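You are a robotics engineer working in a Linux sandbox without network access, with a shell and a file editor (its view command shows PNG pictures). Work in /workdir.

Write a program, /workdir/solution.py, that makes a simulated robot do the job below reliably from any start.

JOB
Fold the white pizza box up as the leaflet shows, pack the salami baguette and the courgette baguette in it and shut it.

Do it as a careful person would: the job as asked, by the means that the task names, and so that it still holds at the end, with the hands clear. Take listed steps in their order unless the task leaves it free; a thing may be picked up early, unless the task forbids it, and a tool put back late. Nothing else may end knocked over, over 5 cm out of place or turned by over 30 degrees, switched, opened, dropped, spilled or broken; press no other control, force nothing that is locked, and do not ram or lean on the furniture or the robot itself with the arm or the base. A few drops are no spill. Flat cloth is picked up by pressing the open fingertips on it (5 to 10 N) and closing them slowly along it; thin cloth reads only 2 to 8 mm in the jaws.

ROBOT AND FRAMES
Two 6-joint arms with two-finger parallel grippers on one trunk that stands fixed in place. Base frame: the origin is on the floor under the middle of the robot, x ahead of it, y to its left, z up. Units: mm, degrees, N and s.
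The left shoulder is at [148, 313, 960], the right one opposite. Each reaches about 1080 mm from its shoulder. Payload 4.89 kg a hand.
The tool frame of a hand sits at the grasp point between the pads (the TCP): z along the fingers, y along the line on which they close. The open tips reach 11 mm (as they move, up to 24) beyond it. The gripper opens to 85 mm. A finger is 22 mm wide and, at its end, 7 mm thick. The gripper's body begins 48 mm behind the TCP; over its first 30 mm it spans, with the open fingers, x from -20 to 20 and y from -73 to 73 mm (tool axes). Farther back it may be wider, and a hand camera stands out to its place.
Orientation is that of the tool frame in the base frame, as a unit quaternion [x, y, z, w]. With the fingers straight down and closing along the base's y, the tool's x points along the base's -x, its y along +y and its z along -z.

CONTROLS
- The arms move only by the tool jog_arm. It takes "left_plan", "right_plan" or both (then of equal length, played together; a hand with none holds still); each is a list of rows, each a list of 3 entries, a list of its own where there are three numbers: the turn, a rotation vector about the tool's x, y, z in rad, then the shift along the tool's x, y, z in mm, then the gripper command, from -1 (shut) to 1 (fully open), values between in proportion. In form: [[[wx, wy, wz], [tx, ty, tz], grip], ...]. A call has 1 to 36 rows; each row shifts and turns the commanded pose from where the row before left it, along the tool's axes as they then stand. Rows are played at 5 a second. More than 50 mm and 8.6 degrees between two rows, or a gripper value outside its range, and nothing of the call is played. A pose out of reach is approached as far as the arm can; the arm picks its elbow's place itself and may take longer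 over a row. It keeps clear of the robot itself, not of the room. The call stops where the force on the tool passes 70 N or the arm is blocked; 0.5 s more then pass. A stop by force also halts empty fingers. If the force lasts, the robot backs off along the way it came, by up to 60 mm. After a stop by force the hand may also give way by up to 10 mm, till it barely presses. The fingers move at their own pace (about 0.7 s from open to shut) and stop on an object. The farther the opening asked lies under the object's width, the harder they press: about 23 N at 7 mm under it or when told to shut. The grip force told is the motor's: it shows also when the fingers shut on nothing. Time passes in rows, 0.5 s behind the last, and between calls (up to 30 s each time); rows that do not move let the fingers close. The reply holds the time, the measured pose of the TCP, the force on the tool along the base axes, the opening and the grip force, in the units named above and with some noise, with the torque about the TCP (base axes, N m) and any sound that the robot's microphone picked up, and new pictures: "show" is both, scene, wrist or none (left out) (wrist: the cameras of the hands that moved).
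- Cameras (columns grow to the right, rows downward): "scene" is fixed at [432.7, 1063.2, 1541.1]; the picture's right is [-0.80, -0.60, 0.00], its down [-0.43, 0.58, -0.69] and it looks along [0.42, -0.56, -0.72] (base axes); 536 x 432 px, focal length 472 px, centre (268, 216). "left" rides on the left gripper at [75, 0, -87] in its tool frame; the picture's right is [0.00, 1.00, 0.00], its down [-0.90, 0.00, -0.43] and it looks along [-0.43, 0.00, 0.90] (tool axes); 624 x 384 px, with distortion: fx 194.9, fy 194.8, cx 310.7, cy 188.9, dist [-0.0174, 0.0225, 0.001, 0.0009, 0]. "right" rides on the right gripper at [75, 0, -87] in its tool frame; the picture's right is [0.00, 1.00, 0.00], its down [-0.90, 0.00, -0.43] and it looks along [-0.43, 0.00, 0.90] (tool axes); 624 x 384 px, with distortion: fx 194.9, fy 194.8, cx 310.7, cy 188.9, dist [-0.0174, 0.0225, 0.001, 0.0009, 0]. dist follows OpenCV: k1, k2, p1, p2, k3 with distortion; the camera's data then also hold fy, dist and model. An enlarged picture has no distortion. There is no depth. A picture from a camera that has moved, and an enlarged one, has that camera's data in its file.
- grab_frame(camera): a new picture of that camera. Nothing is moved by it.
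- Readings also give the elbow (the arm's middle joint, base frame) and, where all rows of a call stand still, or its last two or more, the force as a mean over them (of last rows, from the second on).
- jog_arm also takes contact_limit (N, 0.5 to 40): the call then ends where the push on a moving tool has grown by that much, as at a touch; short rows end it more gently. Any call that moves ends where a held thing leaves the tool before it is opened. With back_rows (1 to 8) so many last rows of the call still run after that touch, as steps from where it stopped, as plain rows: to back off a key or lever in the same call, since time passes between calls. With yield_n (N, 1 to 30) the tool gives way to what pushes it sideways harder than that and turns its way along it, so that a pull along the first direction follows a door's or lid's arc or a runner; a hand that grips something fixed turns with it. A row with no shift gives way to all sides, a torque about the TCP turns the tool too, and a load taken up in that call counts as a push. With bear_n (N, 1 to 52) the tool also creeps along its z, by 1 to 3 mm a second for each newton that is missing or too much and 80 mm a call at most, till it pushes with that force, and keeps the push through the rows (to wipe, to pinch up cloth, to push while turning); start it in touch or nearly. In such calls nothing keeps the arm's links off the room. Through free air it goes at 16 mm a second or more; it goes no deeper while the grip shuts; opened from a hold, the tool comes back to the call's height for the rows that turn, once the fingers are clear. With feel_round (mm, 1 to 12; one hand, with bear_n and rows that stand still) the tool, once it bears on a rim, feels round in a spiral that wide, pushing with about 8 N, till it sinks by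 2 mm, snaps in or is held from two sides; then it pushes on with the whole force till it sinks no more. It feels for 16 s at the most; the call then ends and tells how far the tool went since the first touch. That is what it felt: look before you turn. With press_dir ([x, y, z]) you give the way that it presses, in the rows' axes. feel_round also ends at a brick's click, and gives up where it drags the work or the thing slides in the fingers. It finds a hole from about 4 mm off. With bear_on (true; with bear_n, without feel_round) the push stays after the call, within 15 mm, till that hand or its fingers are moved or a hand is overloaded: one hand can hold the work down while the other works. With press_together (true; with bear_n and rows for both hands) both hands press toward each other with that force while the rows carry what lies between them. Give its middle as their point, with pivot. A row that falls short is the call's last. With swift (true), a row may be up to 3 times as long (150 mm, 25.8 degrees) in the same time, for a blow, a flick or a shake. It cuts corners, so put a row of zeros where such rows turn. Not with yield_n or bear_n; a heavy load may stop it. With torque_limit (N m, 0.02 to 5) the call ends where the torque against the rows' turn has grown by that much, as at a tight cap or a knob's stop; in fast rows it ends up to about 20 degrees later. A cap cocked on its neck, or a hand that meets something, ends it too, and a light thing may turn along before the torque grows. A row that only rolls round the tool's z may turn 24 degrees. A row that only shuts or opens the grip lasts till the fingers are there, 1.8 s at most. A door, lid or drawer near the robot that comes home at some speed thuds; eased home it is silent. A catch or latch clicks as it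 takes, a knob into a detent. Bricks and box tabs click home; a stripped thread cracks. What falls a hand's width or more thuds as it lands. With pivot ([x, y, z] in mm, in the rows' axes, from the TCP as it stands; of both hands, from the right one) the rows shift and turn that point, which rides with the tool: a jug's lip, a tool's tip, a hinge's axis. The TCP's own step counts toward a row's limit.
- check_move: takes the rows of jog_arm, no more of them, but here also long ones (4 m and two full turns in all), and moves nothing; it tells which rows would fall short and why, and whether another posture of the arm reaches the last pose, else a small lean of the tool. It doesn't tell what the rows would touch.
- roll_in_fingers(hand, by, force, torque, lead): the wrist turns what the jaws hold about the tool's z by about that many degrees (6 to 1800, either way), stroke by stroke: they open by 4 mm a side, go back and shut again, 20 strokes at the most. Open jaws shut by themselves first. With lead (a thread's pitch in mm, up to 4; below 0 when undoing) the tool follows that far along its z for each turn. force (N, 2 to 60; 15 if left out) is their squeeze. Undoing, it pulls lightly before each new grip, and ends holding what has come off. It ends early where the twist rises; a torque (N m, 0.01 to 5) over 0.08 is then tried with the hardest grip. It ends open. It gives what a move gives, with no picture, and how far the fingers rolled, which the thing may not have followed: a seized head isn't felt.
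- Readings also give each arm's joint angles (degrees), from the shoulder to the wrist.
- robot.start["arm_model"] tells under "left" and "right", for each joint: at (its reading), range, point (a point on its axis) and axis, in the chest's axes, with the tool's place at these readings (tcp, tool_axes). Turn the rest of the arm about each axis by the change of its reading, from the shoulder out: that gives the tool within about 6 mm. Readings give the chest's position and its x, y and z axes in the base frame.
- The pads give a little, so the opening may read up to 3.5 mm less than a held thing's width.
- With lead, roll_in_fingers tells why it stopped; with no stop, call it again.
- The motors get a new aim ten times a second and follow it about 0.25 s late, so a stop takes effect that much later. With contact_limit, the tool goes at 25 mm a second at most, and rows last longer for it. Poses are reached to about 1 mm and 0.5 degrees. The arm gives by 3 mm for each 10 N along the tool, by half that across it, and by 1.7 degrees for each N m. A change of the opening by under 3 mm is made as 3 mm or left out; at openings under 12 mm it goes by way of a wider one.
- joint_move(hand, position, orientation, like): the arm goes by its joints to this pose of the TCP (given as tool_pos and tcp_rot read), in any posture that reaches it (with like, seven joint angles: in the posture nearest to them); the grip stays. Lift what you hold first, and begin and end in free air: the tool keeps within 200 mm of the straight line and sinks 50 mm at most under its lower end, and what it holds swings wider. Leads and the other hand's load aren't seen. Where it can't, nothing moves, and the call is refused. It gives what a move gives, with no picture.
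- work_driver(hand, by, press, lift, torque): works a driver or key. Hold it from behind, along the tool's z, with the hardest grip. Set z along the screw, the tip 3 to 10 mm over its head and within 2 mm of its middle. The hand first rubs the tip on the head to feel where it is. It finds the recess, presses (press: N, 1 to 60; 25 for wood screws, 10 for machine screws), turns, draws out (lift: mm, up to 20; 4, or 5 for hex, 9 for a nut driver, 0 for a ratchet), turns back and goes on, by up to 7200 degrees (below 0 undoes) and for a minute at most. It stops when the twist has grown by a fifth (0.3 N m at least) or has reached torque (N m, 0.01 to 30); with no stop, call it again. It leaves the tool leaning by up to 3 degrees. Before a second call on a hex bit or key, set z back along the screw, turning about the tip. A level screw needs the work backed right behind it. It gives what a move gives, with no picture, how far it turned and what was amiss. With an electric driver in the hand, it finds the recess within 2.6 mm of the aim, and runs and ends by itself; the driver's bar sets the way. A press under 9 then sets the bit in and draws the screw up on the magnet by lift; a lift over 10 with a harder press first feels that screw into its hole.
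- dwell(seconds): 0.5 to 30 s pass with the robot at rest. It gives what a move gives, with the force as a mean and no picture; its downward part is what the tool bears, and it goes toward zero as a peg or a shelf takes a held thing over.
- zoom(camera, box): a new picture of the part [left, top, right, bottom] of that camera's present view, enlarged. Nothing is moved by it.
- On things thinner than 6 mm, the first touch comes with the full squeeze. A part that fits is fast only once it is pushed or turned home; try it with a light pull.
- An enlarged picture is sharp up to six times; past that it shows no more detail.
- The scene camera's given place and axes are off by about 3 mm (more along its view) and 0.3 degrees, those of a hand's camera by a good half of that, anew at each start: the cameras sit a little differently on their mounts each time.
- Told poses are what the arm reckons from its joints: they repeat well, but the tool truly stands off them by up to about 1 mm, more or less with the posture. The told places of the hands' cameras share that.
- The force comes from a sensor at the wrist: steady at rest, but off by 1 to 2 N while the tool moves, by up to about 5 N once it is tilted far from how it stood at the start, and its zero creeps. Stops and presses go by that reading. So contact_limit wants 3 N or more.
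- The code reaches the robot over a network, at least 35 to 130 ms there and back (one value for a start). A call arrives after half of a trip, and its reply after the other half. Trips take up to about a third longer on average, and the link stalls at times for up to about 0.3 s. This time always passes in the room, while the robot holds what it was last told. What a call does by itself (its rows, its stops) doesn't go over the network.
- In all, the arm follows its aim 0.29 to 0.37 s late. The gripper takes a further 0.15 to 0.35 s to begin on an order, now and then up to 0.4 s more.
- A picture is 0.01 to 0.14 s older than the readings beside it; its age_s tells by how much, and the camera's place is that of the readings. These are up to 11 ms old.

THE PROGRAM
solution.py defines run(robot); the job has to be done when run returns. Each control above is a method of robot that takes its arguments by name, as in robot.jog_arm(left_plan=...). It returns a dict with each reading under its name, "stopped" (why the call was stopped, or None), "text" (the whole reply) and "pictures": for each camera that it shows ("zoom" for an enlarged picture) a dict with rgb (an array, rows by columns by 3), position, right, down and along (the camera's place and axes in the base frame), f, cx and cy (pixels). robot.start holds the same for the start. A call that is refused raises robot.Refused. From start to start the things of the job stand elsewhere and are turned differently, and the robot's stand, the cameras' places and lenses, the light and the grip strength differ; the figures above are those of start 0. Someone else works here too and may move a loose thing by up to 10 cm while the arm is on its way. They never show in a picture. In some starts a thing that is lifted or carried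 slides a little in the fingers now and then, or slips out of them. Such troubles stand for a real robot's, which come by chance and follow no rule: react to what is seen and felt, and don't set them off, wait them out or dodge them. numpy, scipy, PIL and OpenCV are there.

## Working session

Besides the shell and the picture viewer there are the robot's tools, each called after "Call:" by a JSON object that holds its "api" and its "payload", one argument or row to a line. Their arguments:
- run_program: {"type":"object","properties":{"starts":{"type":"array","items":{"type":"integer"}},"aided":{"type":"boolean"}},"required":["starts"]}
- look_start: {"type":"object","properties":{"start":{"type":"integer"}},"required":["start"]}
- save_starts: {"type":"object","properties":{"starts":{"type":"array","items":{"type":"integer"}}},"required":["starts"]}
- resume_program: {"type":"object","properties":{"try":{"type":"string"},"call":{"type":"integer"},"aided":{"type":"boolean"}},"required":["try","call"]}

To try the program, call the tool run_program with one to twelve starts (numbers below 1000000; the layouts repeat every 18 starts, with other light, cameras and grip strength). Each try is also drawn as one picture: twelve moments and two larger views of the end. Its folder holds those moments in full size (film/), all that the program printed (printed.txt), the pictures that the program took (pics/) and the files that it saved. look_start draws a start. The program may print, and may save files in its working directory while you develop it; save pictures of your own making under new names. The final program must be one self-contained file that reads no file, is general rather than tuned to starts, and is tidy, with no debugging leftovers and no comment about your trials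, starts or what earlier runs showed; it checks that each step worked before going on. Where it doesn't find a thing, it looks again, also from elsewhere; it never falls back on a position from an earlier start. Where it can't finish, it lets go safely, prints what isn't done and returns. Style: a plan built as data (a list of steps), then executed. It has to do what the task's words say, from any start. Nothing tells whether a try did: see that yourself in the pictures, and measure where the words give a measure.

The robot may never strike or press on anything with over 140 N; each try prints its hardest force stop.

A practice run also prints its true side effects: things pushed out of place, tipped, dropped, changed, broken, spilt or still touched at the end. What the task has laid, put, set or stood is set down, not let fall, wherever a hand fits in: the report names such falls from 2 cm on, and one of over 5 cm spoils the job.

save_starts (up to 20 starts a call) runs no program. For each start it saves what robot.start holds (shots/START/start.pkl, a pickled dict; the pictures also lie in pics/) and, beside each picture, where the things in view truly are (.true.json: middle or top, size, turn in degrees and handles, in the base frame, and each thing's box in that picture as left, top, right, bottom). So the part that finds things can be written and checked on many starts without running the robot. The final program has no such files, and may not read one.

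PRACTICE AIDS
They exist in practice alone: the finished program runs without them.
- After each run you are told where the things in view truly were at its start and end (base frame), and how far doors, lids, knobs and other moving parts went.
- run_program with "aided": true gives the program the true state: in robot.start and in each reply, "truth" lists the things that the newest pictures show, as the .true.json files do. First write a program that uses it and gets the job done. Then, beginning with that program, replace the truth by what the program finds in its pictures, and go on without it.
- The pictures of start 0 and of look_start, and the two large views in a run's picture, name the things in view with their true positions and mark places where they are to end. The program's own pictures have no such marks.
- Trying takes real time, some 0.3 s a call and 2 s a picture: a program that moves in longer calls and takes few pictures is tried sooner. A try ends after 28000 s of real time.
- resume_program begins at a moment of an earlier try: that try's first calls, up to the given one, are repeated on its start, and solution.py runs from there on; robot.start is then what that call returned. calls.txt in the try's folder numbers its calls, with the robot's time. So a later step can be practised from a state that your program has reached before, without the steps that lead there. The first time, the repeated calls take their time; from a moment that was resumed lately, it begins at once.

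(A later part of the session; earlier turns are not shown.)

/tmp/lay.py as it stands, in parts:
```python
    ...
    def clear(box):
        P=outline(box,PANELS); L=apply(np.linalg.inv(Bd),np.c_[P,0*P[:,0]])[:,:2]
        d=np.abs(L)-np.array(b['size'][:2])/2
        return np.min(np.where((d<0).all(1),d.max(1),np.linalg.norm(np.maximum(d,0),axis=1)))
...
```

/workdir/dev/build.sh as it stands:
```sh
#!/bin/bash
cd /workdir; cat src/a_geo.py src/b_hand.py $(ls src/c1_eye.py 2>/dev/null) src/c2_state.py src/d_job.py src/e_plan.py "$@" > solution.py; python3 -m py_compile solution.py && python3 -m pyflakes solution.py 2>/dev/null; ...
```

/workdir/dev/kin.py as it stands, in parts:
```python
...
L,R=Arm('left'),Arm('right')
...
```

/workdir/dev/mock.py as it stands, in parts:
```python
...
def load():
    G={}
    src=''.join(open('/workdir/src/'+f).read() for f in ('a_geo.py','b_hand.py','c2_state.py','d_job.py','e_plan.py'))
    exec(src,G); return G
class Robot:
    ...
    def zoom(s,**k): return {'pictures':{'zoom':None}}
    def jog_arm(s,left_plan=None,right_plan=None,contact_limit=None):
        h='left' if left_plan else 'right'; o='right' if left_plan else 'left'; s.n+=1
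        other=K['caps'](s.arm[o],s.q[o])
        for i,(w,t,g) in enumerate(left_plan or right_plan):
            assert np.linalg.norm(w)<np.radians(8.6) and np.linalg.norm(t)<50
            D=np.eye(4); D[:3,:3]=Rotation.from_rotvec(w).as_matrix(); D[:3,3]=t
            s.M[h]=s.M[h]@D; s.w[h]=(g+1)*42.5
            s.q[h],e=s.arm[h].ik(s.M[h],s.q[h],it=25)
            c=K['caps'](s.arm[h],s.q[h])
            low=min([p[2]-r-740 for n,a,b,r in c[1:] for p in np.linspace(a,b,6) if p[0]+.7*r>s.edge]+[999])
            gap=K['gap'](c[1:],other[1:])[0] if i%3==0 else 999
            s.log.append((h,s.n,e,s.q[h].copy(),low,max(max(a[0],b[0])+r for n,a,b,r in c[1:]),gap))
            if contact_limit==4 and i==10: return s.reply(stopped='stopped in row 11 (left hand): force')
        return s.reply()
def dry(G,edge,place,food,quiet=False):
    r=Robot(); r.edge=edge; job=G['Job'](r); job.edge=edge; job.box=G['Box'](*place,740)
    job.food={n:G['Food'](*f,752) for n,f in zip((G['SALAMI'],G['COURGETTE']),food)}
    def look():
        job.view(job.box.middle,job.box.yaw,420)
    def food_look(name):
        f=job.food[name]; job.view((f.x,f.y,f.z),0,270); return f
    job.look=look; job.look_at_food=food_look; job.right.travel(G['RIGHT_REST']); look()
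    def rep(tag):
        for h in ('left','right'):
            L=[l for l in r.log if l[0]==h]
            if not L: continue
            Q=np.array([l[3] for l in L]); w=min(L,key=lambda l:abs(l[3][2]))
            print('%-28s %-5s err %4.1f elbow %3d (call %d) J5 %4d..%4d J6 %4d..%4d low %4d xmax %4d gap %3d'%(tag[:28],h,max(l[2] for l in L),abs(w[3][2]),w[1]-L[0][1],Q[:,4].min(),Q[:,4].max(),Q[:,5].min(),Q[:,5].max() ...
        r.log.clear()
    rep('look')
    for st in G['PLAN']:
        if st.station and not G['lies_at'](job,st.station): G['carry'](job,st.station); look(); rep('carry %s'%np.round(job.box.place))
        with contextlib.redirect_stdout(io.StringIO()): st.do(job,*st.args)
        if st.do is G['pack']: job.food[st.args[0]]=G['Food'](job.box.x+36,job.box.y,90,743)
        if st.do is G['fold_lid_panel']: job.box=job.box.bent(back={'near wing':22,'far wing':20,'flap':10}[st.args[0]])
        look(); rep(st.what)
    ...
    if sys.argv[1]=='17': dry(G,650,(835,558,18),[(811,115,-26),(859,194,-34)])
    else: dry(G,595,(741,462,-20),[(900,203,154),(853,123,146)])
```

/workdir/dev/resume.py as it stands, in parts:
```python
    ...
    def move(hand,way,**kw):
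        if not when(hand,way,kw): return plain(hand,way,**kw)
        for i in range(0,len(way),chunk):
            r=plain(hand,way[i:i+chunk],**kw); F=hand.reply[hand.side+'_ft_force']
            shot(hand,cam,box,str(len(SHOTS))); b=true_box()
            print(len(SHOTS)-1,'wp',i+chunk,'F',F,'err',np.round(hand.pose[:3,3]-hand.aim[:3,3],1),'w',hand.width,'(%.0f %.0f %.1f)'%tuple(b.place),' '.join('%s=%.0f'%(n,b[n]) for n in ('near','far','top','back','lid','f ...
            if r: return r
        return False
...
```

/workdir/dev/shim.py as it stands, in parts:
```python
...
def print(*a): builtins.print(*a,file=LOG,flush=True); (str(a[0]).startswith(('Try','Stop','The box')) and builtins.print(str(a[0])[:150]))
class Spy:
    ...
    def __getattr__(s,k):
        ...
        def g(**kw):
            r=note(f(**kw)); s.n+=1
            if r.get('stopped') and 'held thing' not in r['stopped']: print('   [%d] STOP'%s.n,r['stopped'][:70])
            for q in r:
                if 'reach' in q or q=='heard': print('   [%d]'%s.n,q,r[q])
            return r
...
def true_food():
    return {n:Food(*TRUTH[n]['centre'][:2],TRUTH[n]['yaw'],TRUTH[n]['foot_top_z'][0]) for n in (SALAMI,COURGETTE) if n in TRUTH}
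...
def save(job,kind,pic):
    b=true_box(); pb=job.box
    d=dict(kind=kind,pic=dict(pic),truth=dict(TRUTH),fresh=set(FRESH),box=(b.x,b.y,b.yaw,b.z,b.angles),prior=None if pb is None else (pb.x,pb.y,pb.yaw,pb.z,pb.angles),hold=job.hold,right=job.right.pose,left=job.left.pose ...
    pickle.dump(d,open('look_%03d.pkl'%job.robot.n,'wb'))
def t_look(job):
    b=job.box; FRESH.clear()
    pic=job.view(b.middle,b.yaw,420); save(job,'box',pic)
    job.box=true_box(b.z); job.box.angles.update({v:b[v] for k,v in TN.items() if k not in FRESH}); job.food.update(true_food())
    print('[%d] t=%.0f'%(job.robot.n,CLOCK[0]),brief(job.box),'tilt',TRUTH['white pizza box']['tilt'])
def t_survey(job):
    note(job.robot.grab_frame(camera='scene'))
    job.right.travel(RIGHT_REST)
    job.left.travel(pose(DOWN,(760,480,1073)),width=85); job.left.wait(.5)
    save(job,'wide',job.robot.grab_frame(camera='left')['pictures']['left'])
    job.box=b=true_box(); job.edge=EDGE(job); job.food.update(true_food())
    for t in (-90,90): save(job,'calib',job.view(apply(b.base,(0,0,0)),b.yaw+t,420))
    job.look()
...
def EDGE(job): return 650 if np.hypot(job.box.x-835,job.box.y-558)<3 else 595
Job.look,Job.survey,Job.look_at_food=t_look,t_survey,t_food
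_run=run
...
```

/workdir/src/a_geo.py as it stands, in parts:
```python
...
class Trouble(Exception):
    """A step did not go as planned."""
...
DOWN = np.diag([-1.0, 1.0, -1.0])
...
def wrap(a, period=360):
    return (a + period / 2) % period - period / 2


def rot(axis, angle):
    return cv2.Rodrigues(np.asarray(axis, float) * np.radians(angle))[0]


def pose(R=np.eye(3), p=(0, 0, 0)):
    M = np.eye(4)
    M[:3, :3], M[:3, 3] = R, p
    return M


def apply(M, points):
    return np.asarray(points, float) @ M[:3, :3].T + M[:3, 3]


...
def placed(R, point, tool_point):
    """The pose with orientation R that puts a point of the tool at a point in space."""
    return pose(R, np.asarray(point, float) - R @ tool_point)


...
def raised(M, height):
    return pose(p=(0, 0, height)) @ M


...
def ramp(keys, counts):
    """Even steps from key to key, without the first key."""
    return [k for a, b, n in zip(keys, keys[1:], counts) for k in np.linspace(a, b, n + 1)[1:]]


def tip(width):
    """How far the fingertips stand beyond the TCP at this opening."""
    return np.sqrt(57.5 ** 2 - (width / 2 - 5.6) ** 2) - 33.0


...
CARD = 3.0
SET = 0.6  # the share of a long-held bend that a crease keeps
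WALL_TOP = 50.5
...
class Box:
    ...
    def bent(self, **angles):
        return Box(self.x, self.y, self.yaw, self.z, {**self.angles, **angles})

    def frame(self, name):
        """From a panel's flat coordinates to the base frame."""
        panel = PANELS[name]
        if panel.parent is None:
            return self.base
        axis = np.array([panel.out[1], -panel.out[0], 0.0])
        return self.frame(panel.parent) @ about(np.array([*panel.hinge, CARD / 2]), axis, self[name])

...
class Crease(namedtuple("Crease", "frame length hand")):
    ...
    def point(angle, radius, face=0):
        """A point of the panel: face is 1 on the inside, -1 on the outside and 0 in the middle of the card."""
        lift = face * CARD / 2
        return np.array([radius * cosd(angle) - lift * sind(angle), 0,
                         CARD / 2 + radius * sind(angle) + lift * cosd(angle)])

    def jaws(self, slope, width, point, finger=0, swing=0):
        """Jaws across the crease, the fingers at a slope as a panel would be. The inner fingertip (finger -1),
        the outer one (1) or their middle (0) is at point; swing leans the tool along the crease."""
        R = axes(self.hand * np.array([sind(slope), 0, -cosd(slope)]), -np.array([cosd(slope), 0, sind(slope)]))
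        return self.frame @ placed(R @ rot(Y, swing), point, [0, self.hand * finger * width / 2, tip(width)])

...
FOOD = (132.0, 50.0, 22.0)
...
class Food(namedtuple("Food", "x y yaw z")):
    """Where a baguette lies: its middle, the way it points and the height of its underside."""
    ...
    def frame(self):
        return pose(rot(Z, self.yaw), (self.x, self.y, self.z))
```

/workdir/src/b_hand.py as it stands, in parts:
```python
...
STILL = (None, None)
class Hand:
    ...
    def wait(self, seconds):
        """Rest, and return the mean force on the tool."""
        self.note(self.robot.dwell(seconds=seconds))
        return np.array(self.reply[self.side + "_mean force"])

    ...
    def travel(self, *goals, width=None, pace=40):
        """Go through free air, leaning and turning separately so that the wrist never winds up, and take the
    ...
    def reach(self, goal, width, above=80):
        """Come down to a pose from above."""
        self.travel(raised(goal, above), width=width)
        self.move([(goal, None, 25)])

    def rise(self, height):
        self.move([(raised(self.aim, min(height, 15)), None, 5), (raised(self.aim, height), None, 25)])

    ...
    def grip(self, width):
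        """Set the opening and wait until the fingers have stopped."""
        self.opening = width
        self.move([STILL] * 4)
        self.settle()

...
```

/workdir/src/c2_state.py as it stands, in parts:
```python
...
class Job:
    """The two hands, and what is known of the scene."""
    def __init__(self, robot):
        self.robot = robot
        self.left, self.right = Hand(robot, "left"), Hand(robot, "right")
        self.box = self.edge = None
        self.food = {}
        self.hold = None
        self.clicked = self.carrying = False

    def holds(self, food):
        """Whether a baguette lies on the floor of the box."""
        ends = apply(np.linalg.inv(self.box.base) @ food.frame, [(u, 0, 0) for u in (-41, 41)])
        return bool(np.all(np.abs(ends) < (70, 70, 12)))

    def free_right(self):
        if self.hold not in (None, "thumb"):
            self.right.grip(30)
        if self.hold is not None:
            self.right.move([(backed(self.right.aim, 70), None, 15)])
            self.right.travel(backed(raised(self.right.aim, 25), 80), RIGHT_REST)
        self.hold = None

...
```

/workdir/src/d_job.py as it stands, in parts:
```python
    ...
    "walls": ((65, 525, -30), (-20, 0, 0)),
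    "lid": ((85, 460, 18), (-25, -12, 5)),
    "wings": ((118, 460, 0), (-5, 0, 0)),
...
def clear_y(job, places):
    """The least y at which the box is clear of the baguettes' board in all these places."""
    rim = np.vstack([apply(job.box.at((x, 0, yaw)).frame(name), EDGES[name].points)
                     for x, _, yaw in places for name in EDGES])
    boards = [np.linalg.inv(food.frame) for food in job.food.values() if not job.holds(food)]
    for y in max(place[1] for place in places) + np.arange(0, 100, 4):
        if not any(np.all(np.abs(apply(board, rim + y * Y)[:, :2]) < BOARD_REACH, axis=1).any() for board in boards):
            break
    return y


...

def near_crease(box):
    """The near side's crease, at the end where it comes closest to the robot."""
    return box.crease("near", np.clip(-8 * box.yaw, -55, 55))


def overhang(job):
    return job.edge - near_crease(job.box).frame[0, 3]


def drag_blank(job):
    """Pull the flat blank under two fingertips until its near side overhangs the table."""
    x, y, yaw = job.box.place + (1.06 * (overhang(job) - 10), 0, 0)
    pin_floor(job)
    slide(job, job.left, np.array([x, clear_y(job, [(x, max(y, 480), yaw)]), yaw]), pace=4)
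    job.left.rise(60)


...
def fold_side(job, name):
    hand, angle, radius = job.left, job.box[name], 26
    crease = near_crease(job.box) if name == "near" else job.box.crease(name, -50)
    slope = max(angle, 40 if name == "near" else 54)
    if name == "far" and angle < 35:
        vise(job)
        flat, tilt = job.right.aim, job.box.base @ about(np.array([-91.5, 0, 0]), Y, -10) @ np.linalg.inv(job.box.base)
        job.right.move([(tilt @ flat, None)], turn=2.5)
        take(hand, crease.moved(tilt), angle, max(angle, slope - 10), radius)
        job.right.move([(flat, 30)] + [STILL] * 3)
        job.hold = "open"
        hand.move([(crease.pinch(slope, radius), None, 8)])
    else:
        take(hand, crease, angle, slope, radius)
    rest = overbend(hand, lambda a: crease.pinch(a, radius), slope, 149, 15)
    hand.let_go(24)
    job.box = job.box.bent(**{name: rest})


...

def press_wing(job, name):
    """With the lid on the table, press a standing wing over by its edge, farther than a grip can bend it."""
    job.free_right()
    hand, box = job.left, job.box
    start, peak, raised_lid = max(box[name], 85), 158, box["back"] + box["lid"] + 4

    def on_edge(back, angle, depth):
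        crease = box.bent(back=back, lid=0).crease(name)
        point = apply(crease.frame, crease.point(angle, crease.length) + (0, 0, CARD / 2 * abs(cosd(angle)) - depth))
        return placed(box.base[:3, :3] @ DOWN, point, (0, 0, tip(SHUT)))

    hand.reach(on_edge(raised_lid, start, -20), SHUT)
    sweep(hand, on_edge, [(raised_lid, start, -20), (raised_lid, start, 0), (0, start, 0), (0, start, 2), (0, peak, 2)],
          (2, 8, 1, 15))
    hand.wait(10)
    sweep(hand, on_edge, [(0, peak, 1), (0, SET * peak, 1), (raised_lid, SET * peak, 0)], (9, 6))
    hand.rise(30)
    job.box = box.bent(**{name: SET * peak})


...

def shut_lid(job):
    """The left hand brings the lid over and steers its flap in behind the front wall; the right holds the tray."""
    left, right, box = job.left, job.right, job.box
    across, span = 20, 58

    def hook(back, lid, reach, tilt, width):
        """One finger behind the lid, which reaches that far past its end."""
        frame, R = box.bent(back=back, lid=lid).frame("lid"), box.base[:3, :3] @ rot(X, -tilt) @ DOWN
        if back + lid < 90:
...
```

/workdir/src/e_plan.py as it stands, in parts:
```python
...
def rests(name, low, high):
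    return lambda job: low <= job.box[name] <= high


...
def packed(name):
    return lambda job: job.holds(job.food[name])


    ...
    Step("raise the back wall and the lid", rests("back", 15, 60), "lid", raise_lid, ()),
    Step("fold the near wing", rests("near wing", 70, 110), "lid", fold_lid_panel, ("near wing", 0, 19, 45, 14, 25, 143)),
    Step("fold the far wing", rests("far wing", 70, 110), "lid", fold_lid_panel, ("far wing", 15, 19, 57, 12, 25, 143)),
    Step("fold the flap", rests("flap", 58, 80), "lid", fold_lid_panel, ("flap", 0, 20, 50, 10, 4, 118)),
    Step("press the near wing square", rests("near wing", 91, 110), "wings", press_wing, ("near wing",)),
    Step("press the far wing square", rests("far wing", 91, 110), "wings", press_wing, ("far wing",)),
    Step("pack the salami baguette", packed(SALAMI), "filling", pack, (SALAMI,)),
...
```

```bash
cd /workdir && cp -r src /tmp/src_046 && python3 - <<'E'
import re
p='src/d_job.py'; s=open(p).read()
def rep(a,b):
    global s
    assert s.count(a)==1,(a,s.count(a)); s=s.replace(a,b)
rep('''    "lid": ((85, 460, 18), (-25, -12, 5)),''','''    "lid": ((85, 460, 23), (-25, -12, 5)),''')
rep('''    boards = [np.linalg.inv(food.frame) for food in job.food.values() if not job.holds(food)]
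''','''    boards = [np.linalg.inv(food.frame) for food in job.served]
''')
rep('''def near_crease(box):
    """The near side's crease, at the end where it comes closest to the robot."""
    return box.crease("near", np.clip(-8 * box.yaw, -55, 55))


def overhang(job):
    return job.edge - near_crease(job.box).frame[0, 3]
''','''def side_crease(box, name):
    return box.crease(name, -50)


def overhang(job):
    return job.edge - side_crease(job.box, "near").frame[0, 3]
''')
rep("max(y, 480)","max(y, 530)")
rep('''    hand, angle, radius = job.left, job.box[name], 26
    crease = near_crease(job.box) if name == "near" else job.box.crease(name, -50)
''','''    hand, angle, radius, crease = job.left, job.box[name], 26, side_crease(job.box, name)
''')
i=s.index('def press_wing'); j=s.index('def shut_lid')
s=s[:i]+'''def squeeze_wing(job, name):
    """One fingertip pins the lid to the table, the other squeezes a wing over, farther than a grip can bend it."""
    job.free_right()
    hand, box = job.left, job.box
    lifted, peak = box["back"] + box["lid"] + 4, 162

    def fork(back, angle, radius, depth):
        crease = box.bent(back=back, lid=0).crease(name)
        pin = np.array([-48, 0, CARD + 2])
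        way = crease.point(angle, radius, -1) - pin
        width = np.linalg.norm(way)
        return crease.jaws(90 + np.degrees(np.arcsin(way[2] / width)), width, pin - depth * Z, finger=-1), width

    def through(keys, counts):
        hand.move([fork(*k) for k in ramp(keys, counts)] + [STILL])

    astride, width = fork(lifted, 45, 38, -25)
    hand.reach(astride, width, above=50)
    through([(lifted, 45, 38, -25), (lifted, 45, 38, 0), (0, 45, 38, 0), (0, 45, 38, 3)], (3, 8, 2))
    through([(0, 45, 38, 3), (0, 90, 30, 3), (0, peak, 30, 3)], (10, 18))
    hand.wait(10)
    through([(0, peak, 30, 3), (0, 75, 30, 1), (lifted, 75, 30, 0)], (14, 6))
    hand.rise(50)
    job.box = box.bent(**{name: SET * peak})


# ---------------------------------------------------------------- packing and shutting

def pick(job, name):
    """Take a baguette gently by its sides. Returns the turn of the hand against the box."""
    hand, wide = job.left, 72
    food = job.find_food(name)
    for _ in range(3):
        turn = wrap(food.yaw - job.box.yaw, 180)
        above = placed(rot(Z, job.box.yaw + turn) @ DOWN, apply(food.frame, (0, 0, FOOD[2] + 20)), (0, 0, tip(wide)))
        hand.reach(above, wide, above=60)
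        aimed, food = food, job.glance_at_food(name)
        if np.hypot(food.x - aimed.x, food.y - aimed.y) < 5 and abs(wrap(food.yaw - aimed.yaw, 180)) < 8:
            break
    else:
        raise Trouble("it does not lie still")
    hand.move([(raised(above, -12), None, 6)])
    if not hand.move([(raised(above, -FOOD[2] - 40), None, 1)], touch=3.5):
        raise Trouble("the left hand felt nothing under it")
    if hand.pose[2, 3] - tip(wide) > job.box.z + FOOD[2] - 3:
        raise Trouble("a finger came down on top of something")
    hand.move([(raised(hand.aim, tip(FOOD[1]) - tip(wide) + 4), None, 3), (None, FOOD[1] + 6), STILL, STILL])
    hand.grip(FOOD[1] - 2)
    job.carrying = True
    return turn


def pack(job, name):
    def check_hold():
        hand.wait(0.5)
        if hand.squeeze < 1:
            job.carrying = False
            raise Trouble("it is not in the fingers")

    job.free_right()
    hand, box = job.left, job.box
    side = -next(iter(job.packed.values()), -1)
    turn = pick(job, name)
    check_hold()
    goal = box.base @ placed(rot(Z, np.copysign(90, turn)) @ DOWN, (40 * side, 0, CARD + 3), (0, 0, tip(FOOD[1])))
    height = box.z + WALL_TOP + 18 + tip(FOOD[1])
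    hand.rise(height - hand.aim[2, 3])
    check_hold()
    hand.travel(raised(goal, height - goal[2, 3]), pace=20)
    job.food[name] = Food(*goal[:2, 3], box.yaw + 90, box.z + CARD)
    check_hold()
    if hand.move([(raised(goal, 12), None, 3)], touch=4):
        raise Trouble("it does not go in")
    hand.move([(goal, None, 3), STILL])
    hand.grip(FOOD[1] + 8)
    job.carrying = False
    hand.rise(80)


'''+s[j:]
open(p,'w').write(s)

p='src/e_plan.py'; s=open(p).read()
rep('"far wing", 15, 19, 57,','"far wing", 15, 19, 48,')
s=s.replace('"press the near wing square", rests("near wing", 91, 110), "wings", press_wing','"squeeze the near wing square", rests("near wing", 91, 110), "wings", squeeze_wing')
s=s.replace('"press the far wing square", rests("far wing", 91, 110), "wings", press_wing','"squeeze the far wing square", rests("far wing", 91, 110), "wings", squeeze_wing')
rep('''    return lambda job: job.holds(job.food[name])''','''    return lambda job: name in job.packed''')
open(p,'w').write(s)

p='src/c2_state.py'; s=open(p).read()
rep('''        self.food = {}
''','''        self.food, self.packed, self.served = {}, {}, []
''')
rep('''    def holds(self, food):
        """Whether a baguette lies on the floor of the box."""
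        ends = apply(np.linalg.inv(self.box.base) @ food.frame, [(u, 0, 0) for u in (-41, 41)])
        return bool(np.all(np.abs(ends) < (70, 70, 12)))
''','''    def note_food(self, name, food):
        """Remember where a baguette was seen, and which half of the box it lies in, if any."""
        self.food[name] = food
        ends = apply(np.linalg.inv(self.box.base) @ food.frame, [(u, 0, 0) for u in (-41, 41)])[:, :2]
        side = np.sign(ends[0, 0])
        self.packed.pop(name, None)
        if np.all(np.abs(ends - (40 * side, 0)) < (13, 60)):
            self.packed[name] = side
''')
open(p,'w').write(s)

p='dev/shim.py'; s=open(p).read()
rep("job.food.update(true_food())\n    print('[%d] t","\n    for n,f in true_food().items(): job.note_food(n,f)\n    print('[%d] t")
rep("job.edge=EDGE(job); job.food.update(true_food())","job.edge=EDGE(job); job.food.update(true_food()); job.served=list(job.food.values())")
rep("Job.look,Job.survey,Job.look_at_food=t_look,t_survey,t_food","""def t_glance(job,name):
    FRESH.clear(); save(job,'glance',job.robot.zoom(camera='left',box=[130,20,494,300])['pictures']['zoom']); job.food.update(true_food()); return job.food[name]
Job.look,Job.survey,Job.find_food,Job.glance_at_food=t_look,t_survey,t_food,t_glance""")
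rep("""            for q in r:
""","""            if k=='dwell' and 46<r['left_grip_width']<52: print('   [%d] w'%s.n,r['left_grip_width'],r['left_gripper_force'],r['left_mean force'])
            if k=='dwell' and kw['seconds']==10 and r['left_grip_width']>12: print('   [%d] squeeze'%s.n,r['left_grip_width'],r['left_gripper_force'],r['left_mean force'],[TRUTH[n]['now'] for n in ('left lid wing','right lid wing') if n in TRUTH])
            for q in r:
""")
open(p,'w').write(s)

p='dev/mock.py'; s=open(p).read()
rep("job.look_at_food=food_look;","job.find_food=food_look; job.glance_at_food=lambda n:job.food[n]; job.served=list(job.food.values());")
rep("if st.do is G['pack']: job.food[st.args[0]]=G['Food'](job.box.x+36,job.box.y,90,743)","if st.do is G['pack']: job.note_food(st.args[0],job.food[st.args[0]])")
rep("            if contact_limit==4 and i==10:","            if contact_limit==3.5 and s.M[h][2,3]<768 or contact_limit==4 and i==10 and s.w[h]==50:")
rep("    else: dry(G,595,","    elif sys.argv[1]=='11': dry(G,595,(732,605,-10),[(817,235,158),(776,153,150)])\n    elif sys.argv[1]=='13': dry(G,592,(853,483,-3),[(819,124,58),(746,179,50)])\n    else: dry(G,595,")
open(p,'w').write(s)
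E
sed -i 's/s.w\[h\]==50:/abs(s.w[h]-50)<.01:/' dev/mock.py
python3 dev/mock.py 17 | tail -n +2; python3 dev/mock.py 11 | grep -E "left" | tail -n +2 | grep -vE "ear in|inner|front"
```

```text
look                         left  err  0.0 elbow  40 (call 0) J5   90..  90 J6  -39..  -8 low  338 xmax  863 gap 560
look                         right err  0.0 elbow  87 (call 0) J5   89..  89 J6   18..  22 low  999 xmax  590 gap 520
bring the blank to the table left  err  0.0 elbow  46 (call 0) J5   90..  90 J6  -11..  -3 low   51 xmax  888 gap 561
fold the near side up        left  err  0.0 elbow  32 (call 4) J5   76..  96 J6  -11..  86 low   25 xmax  955 gap 536
carry [695. 525. -30.]       left  err  0.0 elbow  58 (call 7) J5   89..  90 J6  -52..  84 low   83 xmax  821 gap 502
fold the far side up         left  err  0.0 elbow  36 (call 0) J5   40.. 109 J6  -52..  61 low   25 xmax  985 gap 104
fold the far side up         right err  0.0 elbow  42 (call 8) J5   66..  85 J6   22..  89 low  999 xmax  622 gap 223
fold the far front ear in    left  err  0.0 elbow  58 (call 9) J5   90..  90 J6 -105..  53 low   87 xmax  821 gap 118
fold the far front ear in    right err  0.0 elbow  42 (call 0) J5   64..  89 J6   18..  89 low  999 xmax  622 gap 461
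fold the far back ear in     left  err  0.0 elbow  56 (call 0) J5   90..  90 J6 -142..  12 low   87 xmax  909 gap 243
fold the near back ear in    left  err  0.0 elbow  58 (call 9) J5   89..  90 J6 -121..  25 low   87 xmax  821 gap 271
fold the near front ear in   left  err  0.0 elbow  58 (call 9) J5   89..  90 J6 -140..   8 low  239 xmax  821 gap 113
crease the inner wall        left  err  0.0 elbow  56 (call 8) J5   90.. 137 J6  -53.. -25 low  180 xmax  824 gap 234
crease the inner wall        right err  0.0 elbow  42 (call 0) J5   64..  89 J6   18..  89 low  999 xmax  622 gap 461
fold the front wall up and r left  err  0.0 elbow  41 (call 33) J5   90..  99 J6  -52.. -38 low   50 xmax  880 gap   9
fold the front wall up and r right err  0.0 elbow  25 (call 2) J5   68..  89 J6   -9..  18 low   -4 xmax  685 gap   1
carry [710. 448.  28.]       left  err  0.0 elbow  50 (call 0) J5   90..  90 J6  -49..  20 low   84 xmax  867 gap 404
raise the back wall and the  left  err  0.0 elbow  75 (call 9) J5   38.. 157 J6    2..  52 low  323 xmax  740 gap 103
raise the back wall and the  right err  0.0 elbow  16 (call 0) J5   45..  87 J6  -85..  13 low   45 xmax  818 gap 305
fold the near wing           left  err  0.0 elbow  69 (call 5) J5   89.. 115 J6    1.. 109 low   89 xmax  836 gap 179
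fold the far wing            left  err  0.0 elbow   6 (call 0) J5   90.. 114 J6    1..  94 low   56 xmax  946 gap 216
fold the flap                left  err  0.0 elbow  75 (call 10) J5   64.. 121 J6  -36..   2 low  203 xmax  739 gap 261
carry [763. 460.   0.]       left  err  0.0 elbow  49 (call 7) J5   90..  90 J6  -21..  20 low   84 xmax  852 gap 402
carry [763. 460.   0.]       right err  0.0 elbow  16 (call 0) J5   44..  89 J6  -91..  18 low   45 xmax  848 gap 323
squeeze the near wing square left  err  0.0 elbow  43 (call 4) J5   90.. 112 J6  -21..  68 low   50 xmax  928 gap 569
squeeze the far wing square  left  err  0.0 elbow  49 (call 6) J5   69..  94 J6  -21..  59 low   50 xmax  855 gap 569
carry [750. 450.  12.]       left  err  0.0 elbow  54 (call 0) J5   90..  90 J6  -19..   5 low   84 xmax  851 gap 400
pack the salami baguette     left  err  0.0 elbow  57 (call 1) J5   90..  90 J6  -91..  11 low   60 xmax  855 gap 219
pack the courgette baguette  left  err  0.0 elbow  51 (call 1) J5   90..  90 J6  -91..   5 low   60 xmax  903 gap 294
shut the lid                 left  err  0.0 elbow  56 (call 1) J5   49.. 104 J6  -48..   8 low   68 xmax  839 gap  60
shut the lid                 right err  0.0 elbow  38 (call 1) J5   33..  89 J6  -72..  18 low   29 xmax  811 gap  68
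bring the blank to the table left  err  0.0 elbow  54 (call 0) J5   90..  90 J6  -42.. -37 low   51 xmax  829 gap 583
fold the near side up        left  err  0.0 elbow  54 (call 4) J5   41.. 119 J6  -42..  70 low   25 xmax  912 gap 610
carry [660. 525. -30.]       left  err  0.0 elbow  66 (call 7) J5   89..  90 J6  -53..  44 low   83 xmax  786 gap 533
fold the far side up         left  err  0.0 elbow  49 (call 0) J5   39.. 109 J6  -53..  61 low   25 xmax  950 gap 104
carry [680. 460.  23.]       left  err  0.0 elbow  56 (call 0) J5   90..  90 J6  -51..  14 low   84 xmax  844 gap 405
raise the back wall and the  left  err  0.0 elbow  78 (call 9) J5   36.. 151 J6   -4..  42 low  279 xmax  721 gap 103
fold the near wing           left  err  0.0 elbow  71 (call 5) J5   77.. 115 J6   -5.. 105 low   89 xmax  825 gap 179
fold the far wing            left  err  0.0 elbow  13 (call 0) J5   90.. 115 J6   -5..  90 low   56 xmax  945 gap 203
fold the flap                left  err  0.0 elbow  78 (call 10) J5   66.. 121 J6  -42..  -4 low   76 xmax  720 gap 240
carry [713. 460.   0.]       left  err  0.0 elbow  62 (call 7) J5   90..  90 J6  -23..  14 low   84 xmax  802 gap 390
squeeze the near wing square left  err  0.0 elbow  59 (call 4) J5   90.. 112 J6  -23..  66 low   50 xmax  878 gap 556
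squeeze the far wing square  left  err  0.0 elbow  62 (call 6) J5   68..  93 J6  -23..  57 low   50 xmax  805 gap 556
pack the salami baguette     left  err  0.0 elbow  58 (call 0) J5   90..  90 J6 -104..   3 low   60 xmax  874 gap 308
pack the courgette baguette  left  err  0.0 elbow  58 (call 0) J5   90..  90 J6 -106..   9 low   60 xmax  850 gap 234
shut the lid                 left  err  0.0 elbow  31 (call 1) J5   53.. 104 J6  -57..  -4 low   68 xmax  802 gap  60
```

```bash
cd /workdir && sed -i 's/"lid": ((85, 460, 23), (-25, -12, 5))/"lid": ((82, 460, 21), (-25, -12, 3))/' src/d_job.py && sed -i 's/"far wing", 15, 19, 48,/"far wing", 15, 19, 52,/' src/e_plan.py && python3 - <<'E'
p='/workdir/dev/mock.py'; s=open(p).read()
s=s.replace("elbow %3d (call %d)","elbow %3d..%3d").replace("abs(w[3][2]),w[1]-L[0][1]","abs(w[3][2]),Q[:,2].max()")
open(p,'w').write(s)
E
for s in 17 13; do python3 dev/mock.py $s | grep -E "near side|raise|wing|flap|shut"; done; cp -r /tmp/src_046 /tmp/old; python3 - <<'E'
import json,glob
S=set()
for f in glob.glob('/workdir/shots/*/pics/*.true.json'):
    d=json.load(open(f))
    for t in d['things']:
        if 'baguette' in t['name'] or 'board' in t['name'] or t['name']=='white pizza box': S.add((t['name'],tuple(t['size']),tuple(t['foot_top_z'])))
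print(S)
E
```

```text
fold the near side up        left  err  0.0 elbow  32..142 J5   76..  96 J6  -11..  86 low   25 xmax  955 gap 536
raise the back wall and the  left  err  0.0 elbow  74..154 J5   37.. 153 J6   -1..  47 low  301 xmax  746 gap 103
raise the back wall and the  right err  0.0 elbow  27.. 95 J5   45..  87 J6  -79..  13 low   45 xmax  792 gap 305
fold the near wing           left  err  0.0 elbow  67..152 J5   83.. 115 J6   -2.. 107 low   89 xmax  848 gap 179
fold the far wing            left  err  0.0 elbow  13..121 J5   90.. 115 J6   -2..  91 low   63 xmax  952 gap 211
fold the flap                left  err  0.0 elbow  74..106 J5   65.. 121 J6  -38..  -1 low  176 xmax  745 gap 250
squeeze the near wing square left  err  0.0 elbow  43.. 79 J5   90.. 112 J6  -21..  68 low   50 xmax  928 gap 569
squeeze the far wing square  left  err  0.0 elbow  49.. 90 J5   69..  94 J6  -21..  59 low   50 xmax  855 gap 569
shut the lid                 left  err  0.0 elbow  56.. 83 J5   49.. 104 J6  -48..   8 low   68 xmax  839 gap  60
shut the lid                 right err  0.0 elbow  38.. 97 J5   33..  89 J6  -72..  18 low   29 xmax  811 gap  68
fold the near side up        left  err  0.0 elbow  59..151 J5   47.. 110 J6  -30..  76 low   25 xmax  906 gap 544
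raise the back wall and the  left  err  0.0 elbow  79..157 J5   36.. 149 J6   -6..  39 low  279 xmax  719 gap 103
raise the back wall and the  right err  0.0 elbow  38.. 95 J5   46..  87 J6  -71..  13 low   45 xmax  746 gap 293
fold the near wing           left  err  0.0 elbow  71..155 J5   74.. 116 J6   -7.. 104 low   89 xmax  827 gap 179
fold the far wing            left  err  0.0 elbow  26..124 J5   89.. 115 J6   -7..  88 low   63 xmax  936 gap 198
fold the flap                left  err  0.0 elbow  79..109 J5   66.. 121 J6  -43..  -6 low   76 xmax  718 gap 234
squeeze the near wing square left  err  0.0 elbow  59.. 89 J5   90.. 112 J6  -23..  66 low   50 xmax  875 gap 555
squeeze the far wing square  left  err  0.0 elbow  63.. 99 J5   68..  93 J6  -23..  57 low   50 xmax  802 gap 555
shut the lid                 left  err  0.0 elbow  32.. 93 J5   53.. 104 J6  -57..  -4 low   68 xmax  799 gap  60
shut the lid                 right err  0.0 elbow  55.. 97 J5   40..  89 J6  -46..  18 low   29 xmax  708 gap  68
{('serving board', (160.0, 200.0, 12.0), (740.0, 752.0)), ('courgette baguette', (132.0, 50.0, 22.0), (752.0, 774.0)), ('white pizza box', (183.0, 193.0, 3.0), (740.0, 743.0)), ('salami baguette', (132.0, 50.0, 22.0), (752.0, 774.0))}
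```

```bash
cd /workdir && sed -i 's/"lid": ((82, 460, 21), (-25, -12, 3))/"lid": ((85, 460, 18), (-25, -12, 5))/' src/d_job.py && python3 - <<'E'
p='/workdir/src/e_plan.py'; s=open(p).read()
s=s.replace('rests("near wing", 70, 110), "lid", fold_lid_panel, ("near wing", 0, 19, 45, 14, 25, 143)','rests("near wing", 55, 110), "lid", fold_lid_panel, ("near wing", 0, 15, 45, 15, 25, 127)')
s=s.replace('rests("far wing", 70, 110), "lid", fold_lid_panel, ("far wing", 15, 19, 52, 12, 25, 143)','rests("far wing", 55, 110), "lid", fold_lid_panel, ("far wing", 15, 13, 55, 12, 25, 127)')
open(p,'w').write(s)
E
for s in 17 13; do python3 dev/mock.py $s | grep -E "raise|fold the.*wing|flap"; done; dev/build.sh dev/shim.py
```

```text
raise the back wall and the  left  err  0.0 elbow  73..153 J5   37.. 152 J6   -1..  46 low  301 xmax  751 gap 103
raise the back wall and the  right err  0.0 elbow  27.. 95 J5   45..  87 J6  -77..  13 low   45 xmax  790 gap 305
fold the near wing           left  err  0.0 elbow  74..150 J5   84.. 115 J6   -2.. 101 low  114 xmax  803 gap 181
fold the far wing            left  err  0.0 elbow  22..114 J5   90.. 115 J6   -2..  94 low   64 xmax  946 gap 208
fold the flap                left  err  0.0 elbow  73..105 J5   65.. 121 J6  -39..  -2 low  148 xmax  750 gap 248
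raise the back wall and the  left  err  0.0 elbow  77..155 J5   36.. 145 J6   -8..  36 low  256 xmax  729 gap 103
raise the back wall and the  right err  0.0 elbow  40.. 95 J5   47..  87 J6  -67..  13 low   45 xmax  736 gap 293
fold the near wing           left  err  0.0 elbow  77..153 J5   73.. 117 J6   -9..  96 low  111 xmax  784 gap 181
fold the far wing            left  err  0.0 elbow  29..116 J5   90.. 116 J6   -9..  88 low   64 xmax  939 gap 191
fold the flap                left  err  0.0 elbow  77..107 J5   67.. 120 J6  -44..  -8 low   76 xmax  728 gap 226
```

Call:
{"api": "run_program", "payload": {
  "starts": [11,13,3],
  "aided": true
}}

```text
start 11: the program ran to its end; ended at 990 s after 419 calls; force stops 0; side effects: none; picture: runs/047_start11/film.png
truly, at the start (base frame, mm): white pizza box middle [732.0, 605.0, 741.0], turned -10.0 degrees; salami baguette middle [817.0, 235.0, 763.0], turned 158.0 degrees; white pizza box inside top [732.0, 607.0, 743.0], turned -10.0 degrees; courgette baguette middle [776.0, 153.0, 763.0], turned 150.0 degrees; red plug middle [756.0, -8.0, 747.0], turned -81.0 degrees; white pizza box left front ear middle [598.0, 504.0, 741.0], turned to -0.0 degrees (shut 90.0, open 0.0); yellow plug middle [758.0, -148.0, 747.0], turned -81.0 degrees; serving board middle [797.0, 195.0, 746.0], turned 153.0 degrees; white pizza box left side middle [618.0, 624.0, 741.0], turned to 0.0 degrees (shut 90.0, open 0.0); white pizza box inner wall middle [703.0, 432.0, 741.0], turned to 0.0 degrees (shut 90.0, open 0.0); white pizza box wall top middle [707.0, 459.0, 741.0], turned to -0.0 degrees (shut 90.0, open 0.0); white pizza box front wall middle [712.0, 486.0, 741.0], turned to -0.0 degrees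 (shut 90.0, open 0.0)
truly, at the end (base frame, mm): white pizza box middle [713.0, 462.0, 741.0], turned -1.0 degrees; salami baguette middle [754.0, 462.0, 754.0], turned 90.0 degrees; white pizza box inside top [713.0, 463.0, 743.0], turned -1.0 degrees; courgette baguette middle [674.0, 463.0, 754.0], turned 90.0 degrees; white pizza box lid middle [713.0, 469.0, 786.0], turned to 94.5 degrees (shut 90.0, open 0.0); white pizza box wall top middle [712.0, 368.0, 790.0], turned to 84.4 degrees (shut 90.0, open 0.0); white pizza box right lid wing middle [799.0, 465.0, 767.0], turned to 93.0 degrees (shut 90.0, open 0.0); white pizza box right side middle [805.0, 461.0, 766.0], turned to 89.7 degrees (shut 90.0, open 0.0); white pizza box right front ear middle [775.0, 368.0, 766.0], turned to 89.6 degrees (shut 90.0, open 0.0); white pizza box right back ear middle [779.0, 554.0, 766.0], turned to 89.4 degrees (shut 90.0, open 0.0); white pizza box inner wall middle [712.0, 372.0, 767.0], turned to 94.7 degrees (shut 90.0, open 0.0); white pizza box lid flap middle [713.0, 377.0, 763.0], turned to 85.2 degrees (shut 90.0, open 0.0); white pizza box front wall middle [712.0, 365.0, 766.0], turned to 89.4 degrees (shut 90.0, open 0.0); white pizza box back wall middle [714.0, 559.0, 766.0], turned to 87.5 degrees (shut 90.0, open 0.0); white pizza box left lid wing middle [628.0, 467.0, 767.0], turned to 95.5 degrees (shut 90.0, open 0.0); white pizza box left side middle [622.0, 463.0, 766.0], turned to 90.1 degrees (shut 90.0, open 0.0)
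truly, parts that move: white pizza box left front ear turns from 90 (shut) to 0 (open) degrees: -0 at the start, -24.7 to 152.1 on the way, 89.6 at the end; white pizza box left side turns from 90 (shut) to 0 (open) degrees: 0 at the start, 0 to 146.5 on the way, 90.1 at the end; white pizza box inner wall turns from 90 (shut) to 0 (open) degrees: 0 at the start, -0.3 to 131.2 on the way, 94.7 at the end; white pizza box wall top turns from 90 (shut) to 0 (open) degrees: -0 at the start, -0.2 to 94.8 on the way, 84.4 at the end; white pizza box front wall turns from 90 (shut) to 0 (open) degrees: -0 at the start, -1.2 to 90.5 on the way, 89.4 at the end; white pizza box right front ear turns from 90 (shut) to 0 (open) degrees: -0 at the start, -26.1 to 152.5 on the way, 89.6 at the end; white pizza box right side turns from 90 (shut) to 0 (open) degrees: 0 at the start, 0 to 147 on the way, 89.7 at the end; white pizza box back wall turns from 90 (shut) to 0 (open) degrees: -0 at the start, -1.3 to 90.5 on the way, 87.5 at the end
Trying to fold the near side up: the left hand holds no card: the fingers stand at 8.3 mm.
The box is folded, packed and shut.

start 13: the program ran to its end; ended at 816 s after 344 calls; force stops 0; side effects: none; picture: runs/047_start13/film.png
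truly, at the start (base frame, mm): white pizza box middle [853.0, 483.0, 741.0], turned -3.0 degrees; salami baguette middle [819.0, 124.0, 763.0], turned 58.0 degrees; white pizza box inside top [853.0, 485.0, 743.0], turned -3.0 degrees; courgette baguette middle [746.0, 179.0, 763.0], turned 50.0 degrees; red plug middle [756.0, -58.0, 747.0], turned -81.0 degrees; yellow plug middle [758.0, -198.0, 747.0], turned -81.0 degrees; serving board middle [783.0, 151.0, 746.0], turned 53.0 degrees; white pizza box left side middle [738.0, 490.0, 741.0], turned to 0.0 degrees (shut 90.0, open 0.0); white pizza box left back ear middle [744.0, 610.0, 741.0], turned to 0.0 degrees (shut 90.0, open 0.0)
truly, at the end (base frame, mm): white pizza box middle [712.0, 459.0, 741.0], turned 0.0 degrees; salami baguette middle [819.0, 124.0, 763.0], turned 58.0 degrees; white pizza box inside top [712.0, 460.0, 743.0], turned 0.0 degrees; courgette baguette middle [746.0, 179.0, 763.0], turned 50.0 degrees; white pizza box right back ear middle [777.0, 551.0, 766.0], turned to 90.2 degrees (shut 90.0, open 0.0); white pizza box left back ear middle [648.0, 552.0, 765.0], turned to 90.1 degrees (shut 90.0, open 0.0); white pizza box right lid wing middle [806.0, 697.0, 768.0], turned to 71.9 degrees (shut 90.0, open 0.0); white pizza box back wall middle [713.0, 579.0, 743.0], turned to 3.2 degrees (shut 90.0, open 0.0); white pizza box right side middle [804.0, 458.0, 766.0], turned to 89.1 degrees (shut 90.0, open 0.0); white pizza box lid middle [713.0, 695.0, 750.0], turned to 0.2 degrees (shut 90.0, open 0.0); white pizza box left lid wing middle [621.0, 697.0, 768.0], turned to 73.5 degrees (shut 90.0, open 0.0); white pizza box left side middle [621.0, 459.0, 766.0], turned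 to 90.0 degrees (shut 90.0, open 0.0); white pizza box wall top middle [712.0, 365.0, 790.0], turned to 78.3 degrees (shut 90.0, open 0.0); white pizza box lid flap middle [713.0, 792.0, 774.0], turned to 67.9 degrees (shut 90.0, open 0.0); white pizza box inner wall middle [712.0, 369.0, 767.0], turned to 100.7 degrees (shut 90.0, open 0.0); white pizza box right front ear middle [775.0, 365.0, 766.0], turned to 89.6 degrees (shut 90.0, open 0.0)
truly, parts that move: white pizza box left side turns from 90 (shut) to 0 (open) degrees: 0 at the start, 0 to 147.3 on the way, 90 at the end; white pizza box left back ear turns from 90 (shut) to 0 (open) degrees: 0 at the start, -27.8 to 151.8 on the way, 90.1 at the end; white pizza box left front ear turns from 90 (shut) to 0 (open) degrees: -0 at the start, -27.3 to 152 on the way, 89.6 at the end; white pizza box front wall turns from 90 (shut) to 0 (open) degrees: -0 at the start, -1.3 to 90.6 on the way, 89.5 at the end; white pizza box back wall turns from 90 (shut) to 0 (open) degrees: -0 at the start, -0.9 to 84.2 on the way, 3.2 at the end; white pizza box wall top turns from 90 (shut) to 0 (open) degrees: -0 at the start, -0.3 to 87.6 on the way, 78.3 at the end; white pizza box inner wall turns from 90 (shut) to 0 (open) degrees: 0 at the start, -1 to 126.1 on the way, 100.7 at the end; white pizza box right side turns from 90 (shut) to 0 (open) degrees: 0 at the start, 0 to 147.8 on the way, 89.1 at the end
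Stopped: could not squeeze the near wing square. Not done: squeeze the near wing square; squeeze the far wing square; pack the salami baguette; pack t

start 3: the program ran to its end; ended at 884 s after 362 calls; force stops 0; side effects: none; picture: runs/047_start3/film.png
truly, at the start (base frame, mm): white pizza box middle [795.0, 499.0, 741.0], turned 18.0 degrees; salami baguette middle [748.0, 189.0, 763.0], turned 172.0 degrees; white pizza box inside top [795.0, 501.0, 743.0], turned 18.0 degrees; courgette baguette middle [728.0, 99.0, 763.0], turned 164.0 degrees; red plug middle [756.0, -58.0, 747.0], turned -81.0 degrees; serving board middle [738.0, 145.0, 746.0], turned 167.0 degrees; white pizza box left back ear middle [648.0, 577.0, 741.0], turned to 0.0 degrees (shut 90.0, open 0.0); white pizza box left side middle [686.0, 463.0, 741.0], turned to 0.0 degrees (shut 90.0, open 0.0); yellow plug middle [758.0, -198.0, 747.0], turned -81.0 degrees; white pizza box left lid wing middle [619.0, 693.0, 741.0], turned to 0.0 degrees (shut 90.0, open 0.0); white pizza box back wall middle [757.0, 614.0, 741.0], turned to -0.0 degrees (shut 90.0, open 0.0); white pizza box left front ear middle [724.0, 347.0, 741.0], turned to -0.0 degrees (shut 90.0, open 0.0); white pizza box lid middle [721.0, 723.0, 741.0], turned to 0.0 degrees (shut 90.0, open 0.0); white pizza box front wall middle [833.0, 385.0, 741.0], turned to -0.0 degrees (shut 90.0, open 0.0)
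truly, at the end (base frame, mm): white pizza box middle [713.0, 460.0, 741.0], turned 0.0 degrees; salami baguette middle [748.0, 189.0, 763.0], turned 172.0 degrees; white pizza box inside top [713.0, 461.0, 743.0], turned 0.0 degrees; courgette baguette middle [728.0, 99.0, 763.0], turned 164.0 degrees; white pizza box right back ear middle [778.0, 553.0, 766.0], turned to 90.3 degrees (shut 90.0, open 0.0); white pizza box left back ear middle [648.0, 553.0, 765.0], turned to 90.3 degrees (shut 90.0, open 0.0); white pizza box right lid wing middle [806.0, 699.0, 765.0], turned to 71.1 degrees (shut 90.0, open 0.0); white pizza box back wall middle [713.0, 580.0, 743.0], turned to 3.6 degrees (shut 90.0, open 0.0); white pizza box right side middle [805.0, 460.0, 766.0], turned to 89.7 degrees (shut 90.0, open 0.0); white pizza box lid middle [713.0, 696.0, 747.0], turned to -1.8 degrees (shut 90.0, open 0.0); white pizza box left lid wing middle [626.0, 698.0, 766.0], turned to 92.6 degrees (shut 90.0, open 0.0); white pizza box left side middle [622.0, 460.0, 766.0], turned to 90.0 degrees (shut 90.0, open 0.0); white pizza box wall top middle [713.0, 366.0, 790.0], turned to 85.7 degrees (shut 90.0, open 0.0); white pizza box lid flap middle [712.0, 794.0, 769.0], turned to 67.8 degrees (shut 90.0, open 0.0); white pizza box inner wall middle [713.0, 370.0, 766.0], turned to 93.5 degrees (shut 90.0, open 0.0); white pizza box right front ear middle [776.0, 366.0, 766.0], turned to 89.6 degrees (shut 90.0, open 0.0)
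truly, parts that move: white pizza box left back ear turns from 90 (shut) to 0 (open) degrees: 0 at the start, -25 to 152.3 on the way, 90.3 at the end; white pizza box left side turns from 90 (shut) to 0 (open) degrees: 0 at the start, 0 to 146.4 on the way, 90 at the end; white pizza box left lid wing turns from 90 (shut) to 0 (open) degrees: 0 at the start, 0 to 155.6 on the way, 92.6 at the end; white pizza box back wall turns from 90 (shut) to 0 (open) degrees: -0 at the start, -0.6 to 85.4 on the way, 3.6 at the end; white pizza box left front ear turns from 90 (shut) to 0 (open) degrees: -0 at the start, -24.5 to 153.3 on the way, 89.6 at the end; white pizza box lid turns from 90 (shut) to 0 (open) degrees: 0 at the start, -2.9 to 11.5 on the way, -1.8 at the end; white pizza box front wall turns from 90 (shut) to 0 (open) degrees: -0 at the start, -0.9 to 90.5 on the way, 89.4 at the end; white pizza box wall top turns from 90 (shut) to 0 (open) degrees: -0 at the start, -0.2 to 94.6 on the way, 85.7 at the end
Stopped: could not squeeze the far wing square. Not done: squeeze the far wing square; pack the salami baguette; pack the courgette baguette; shut the
```

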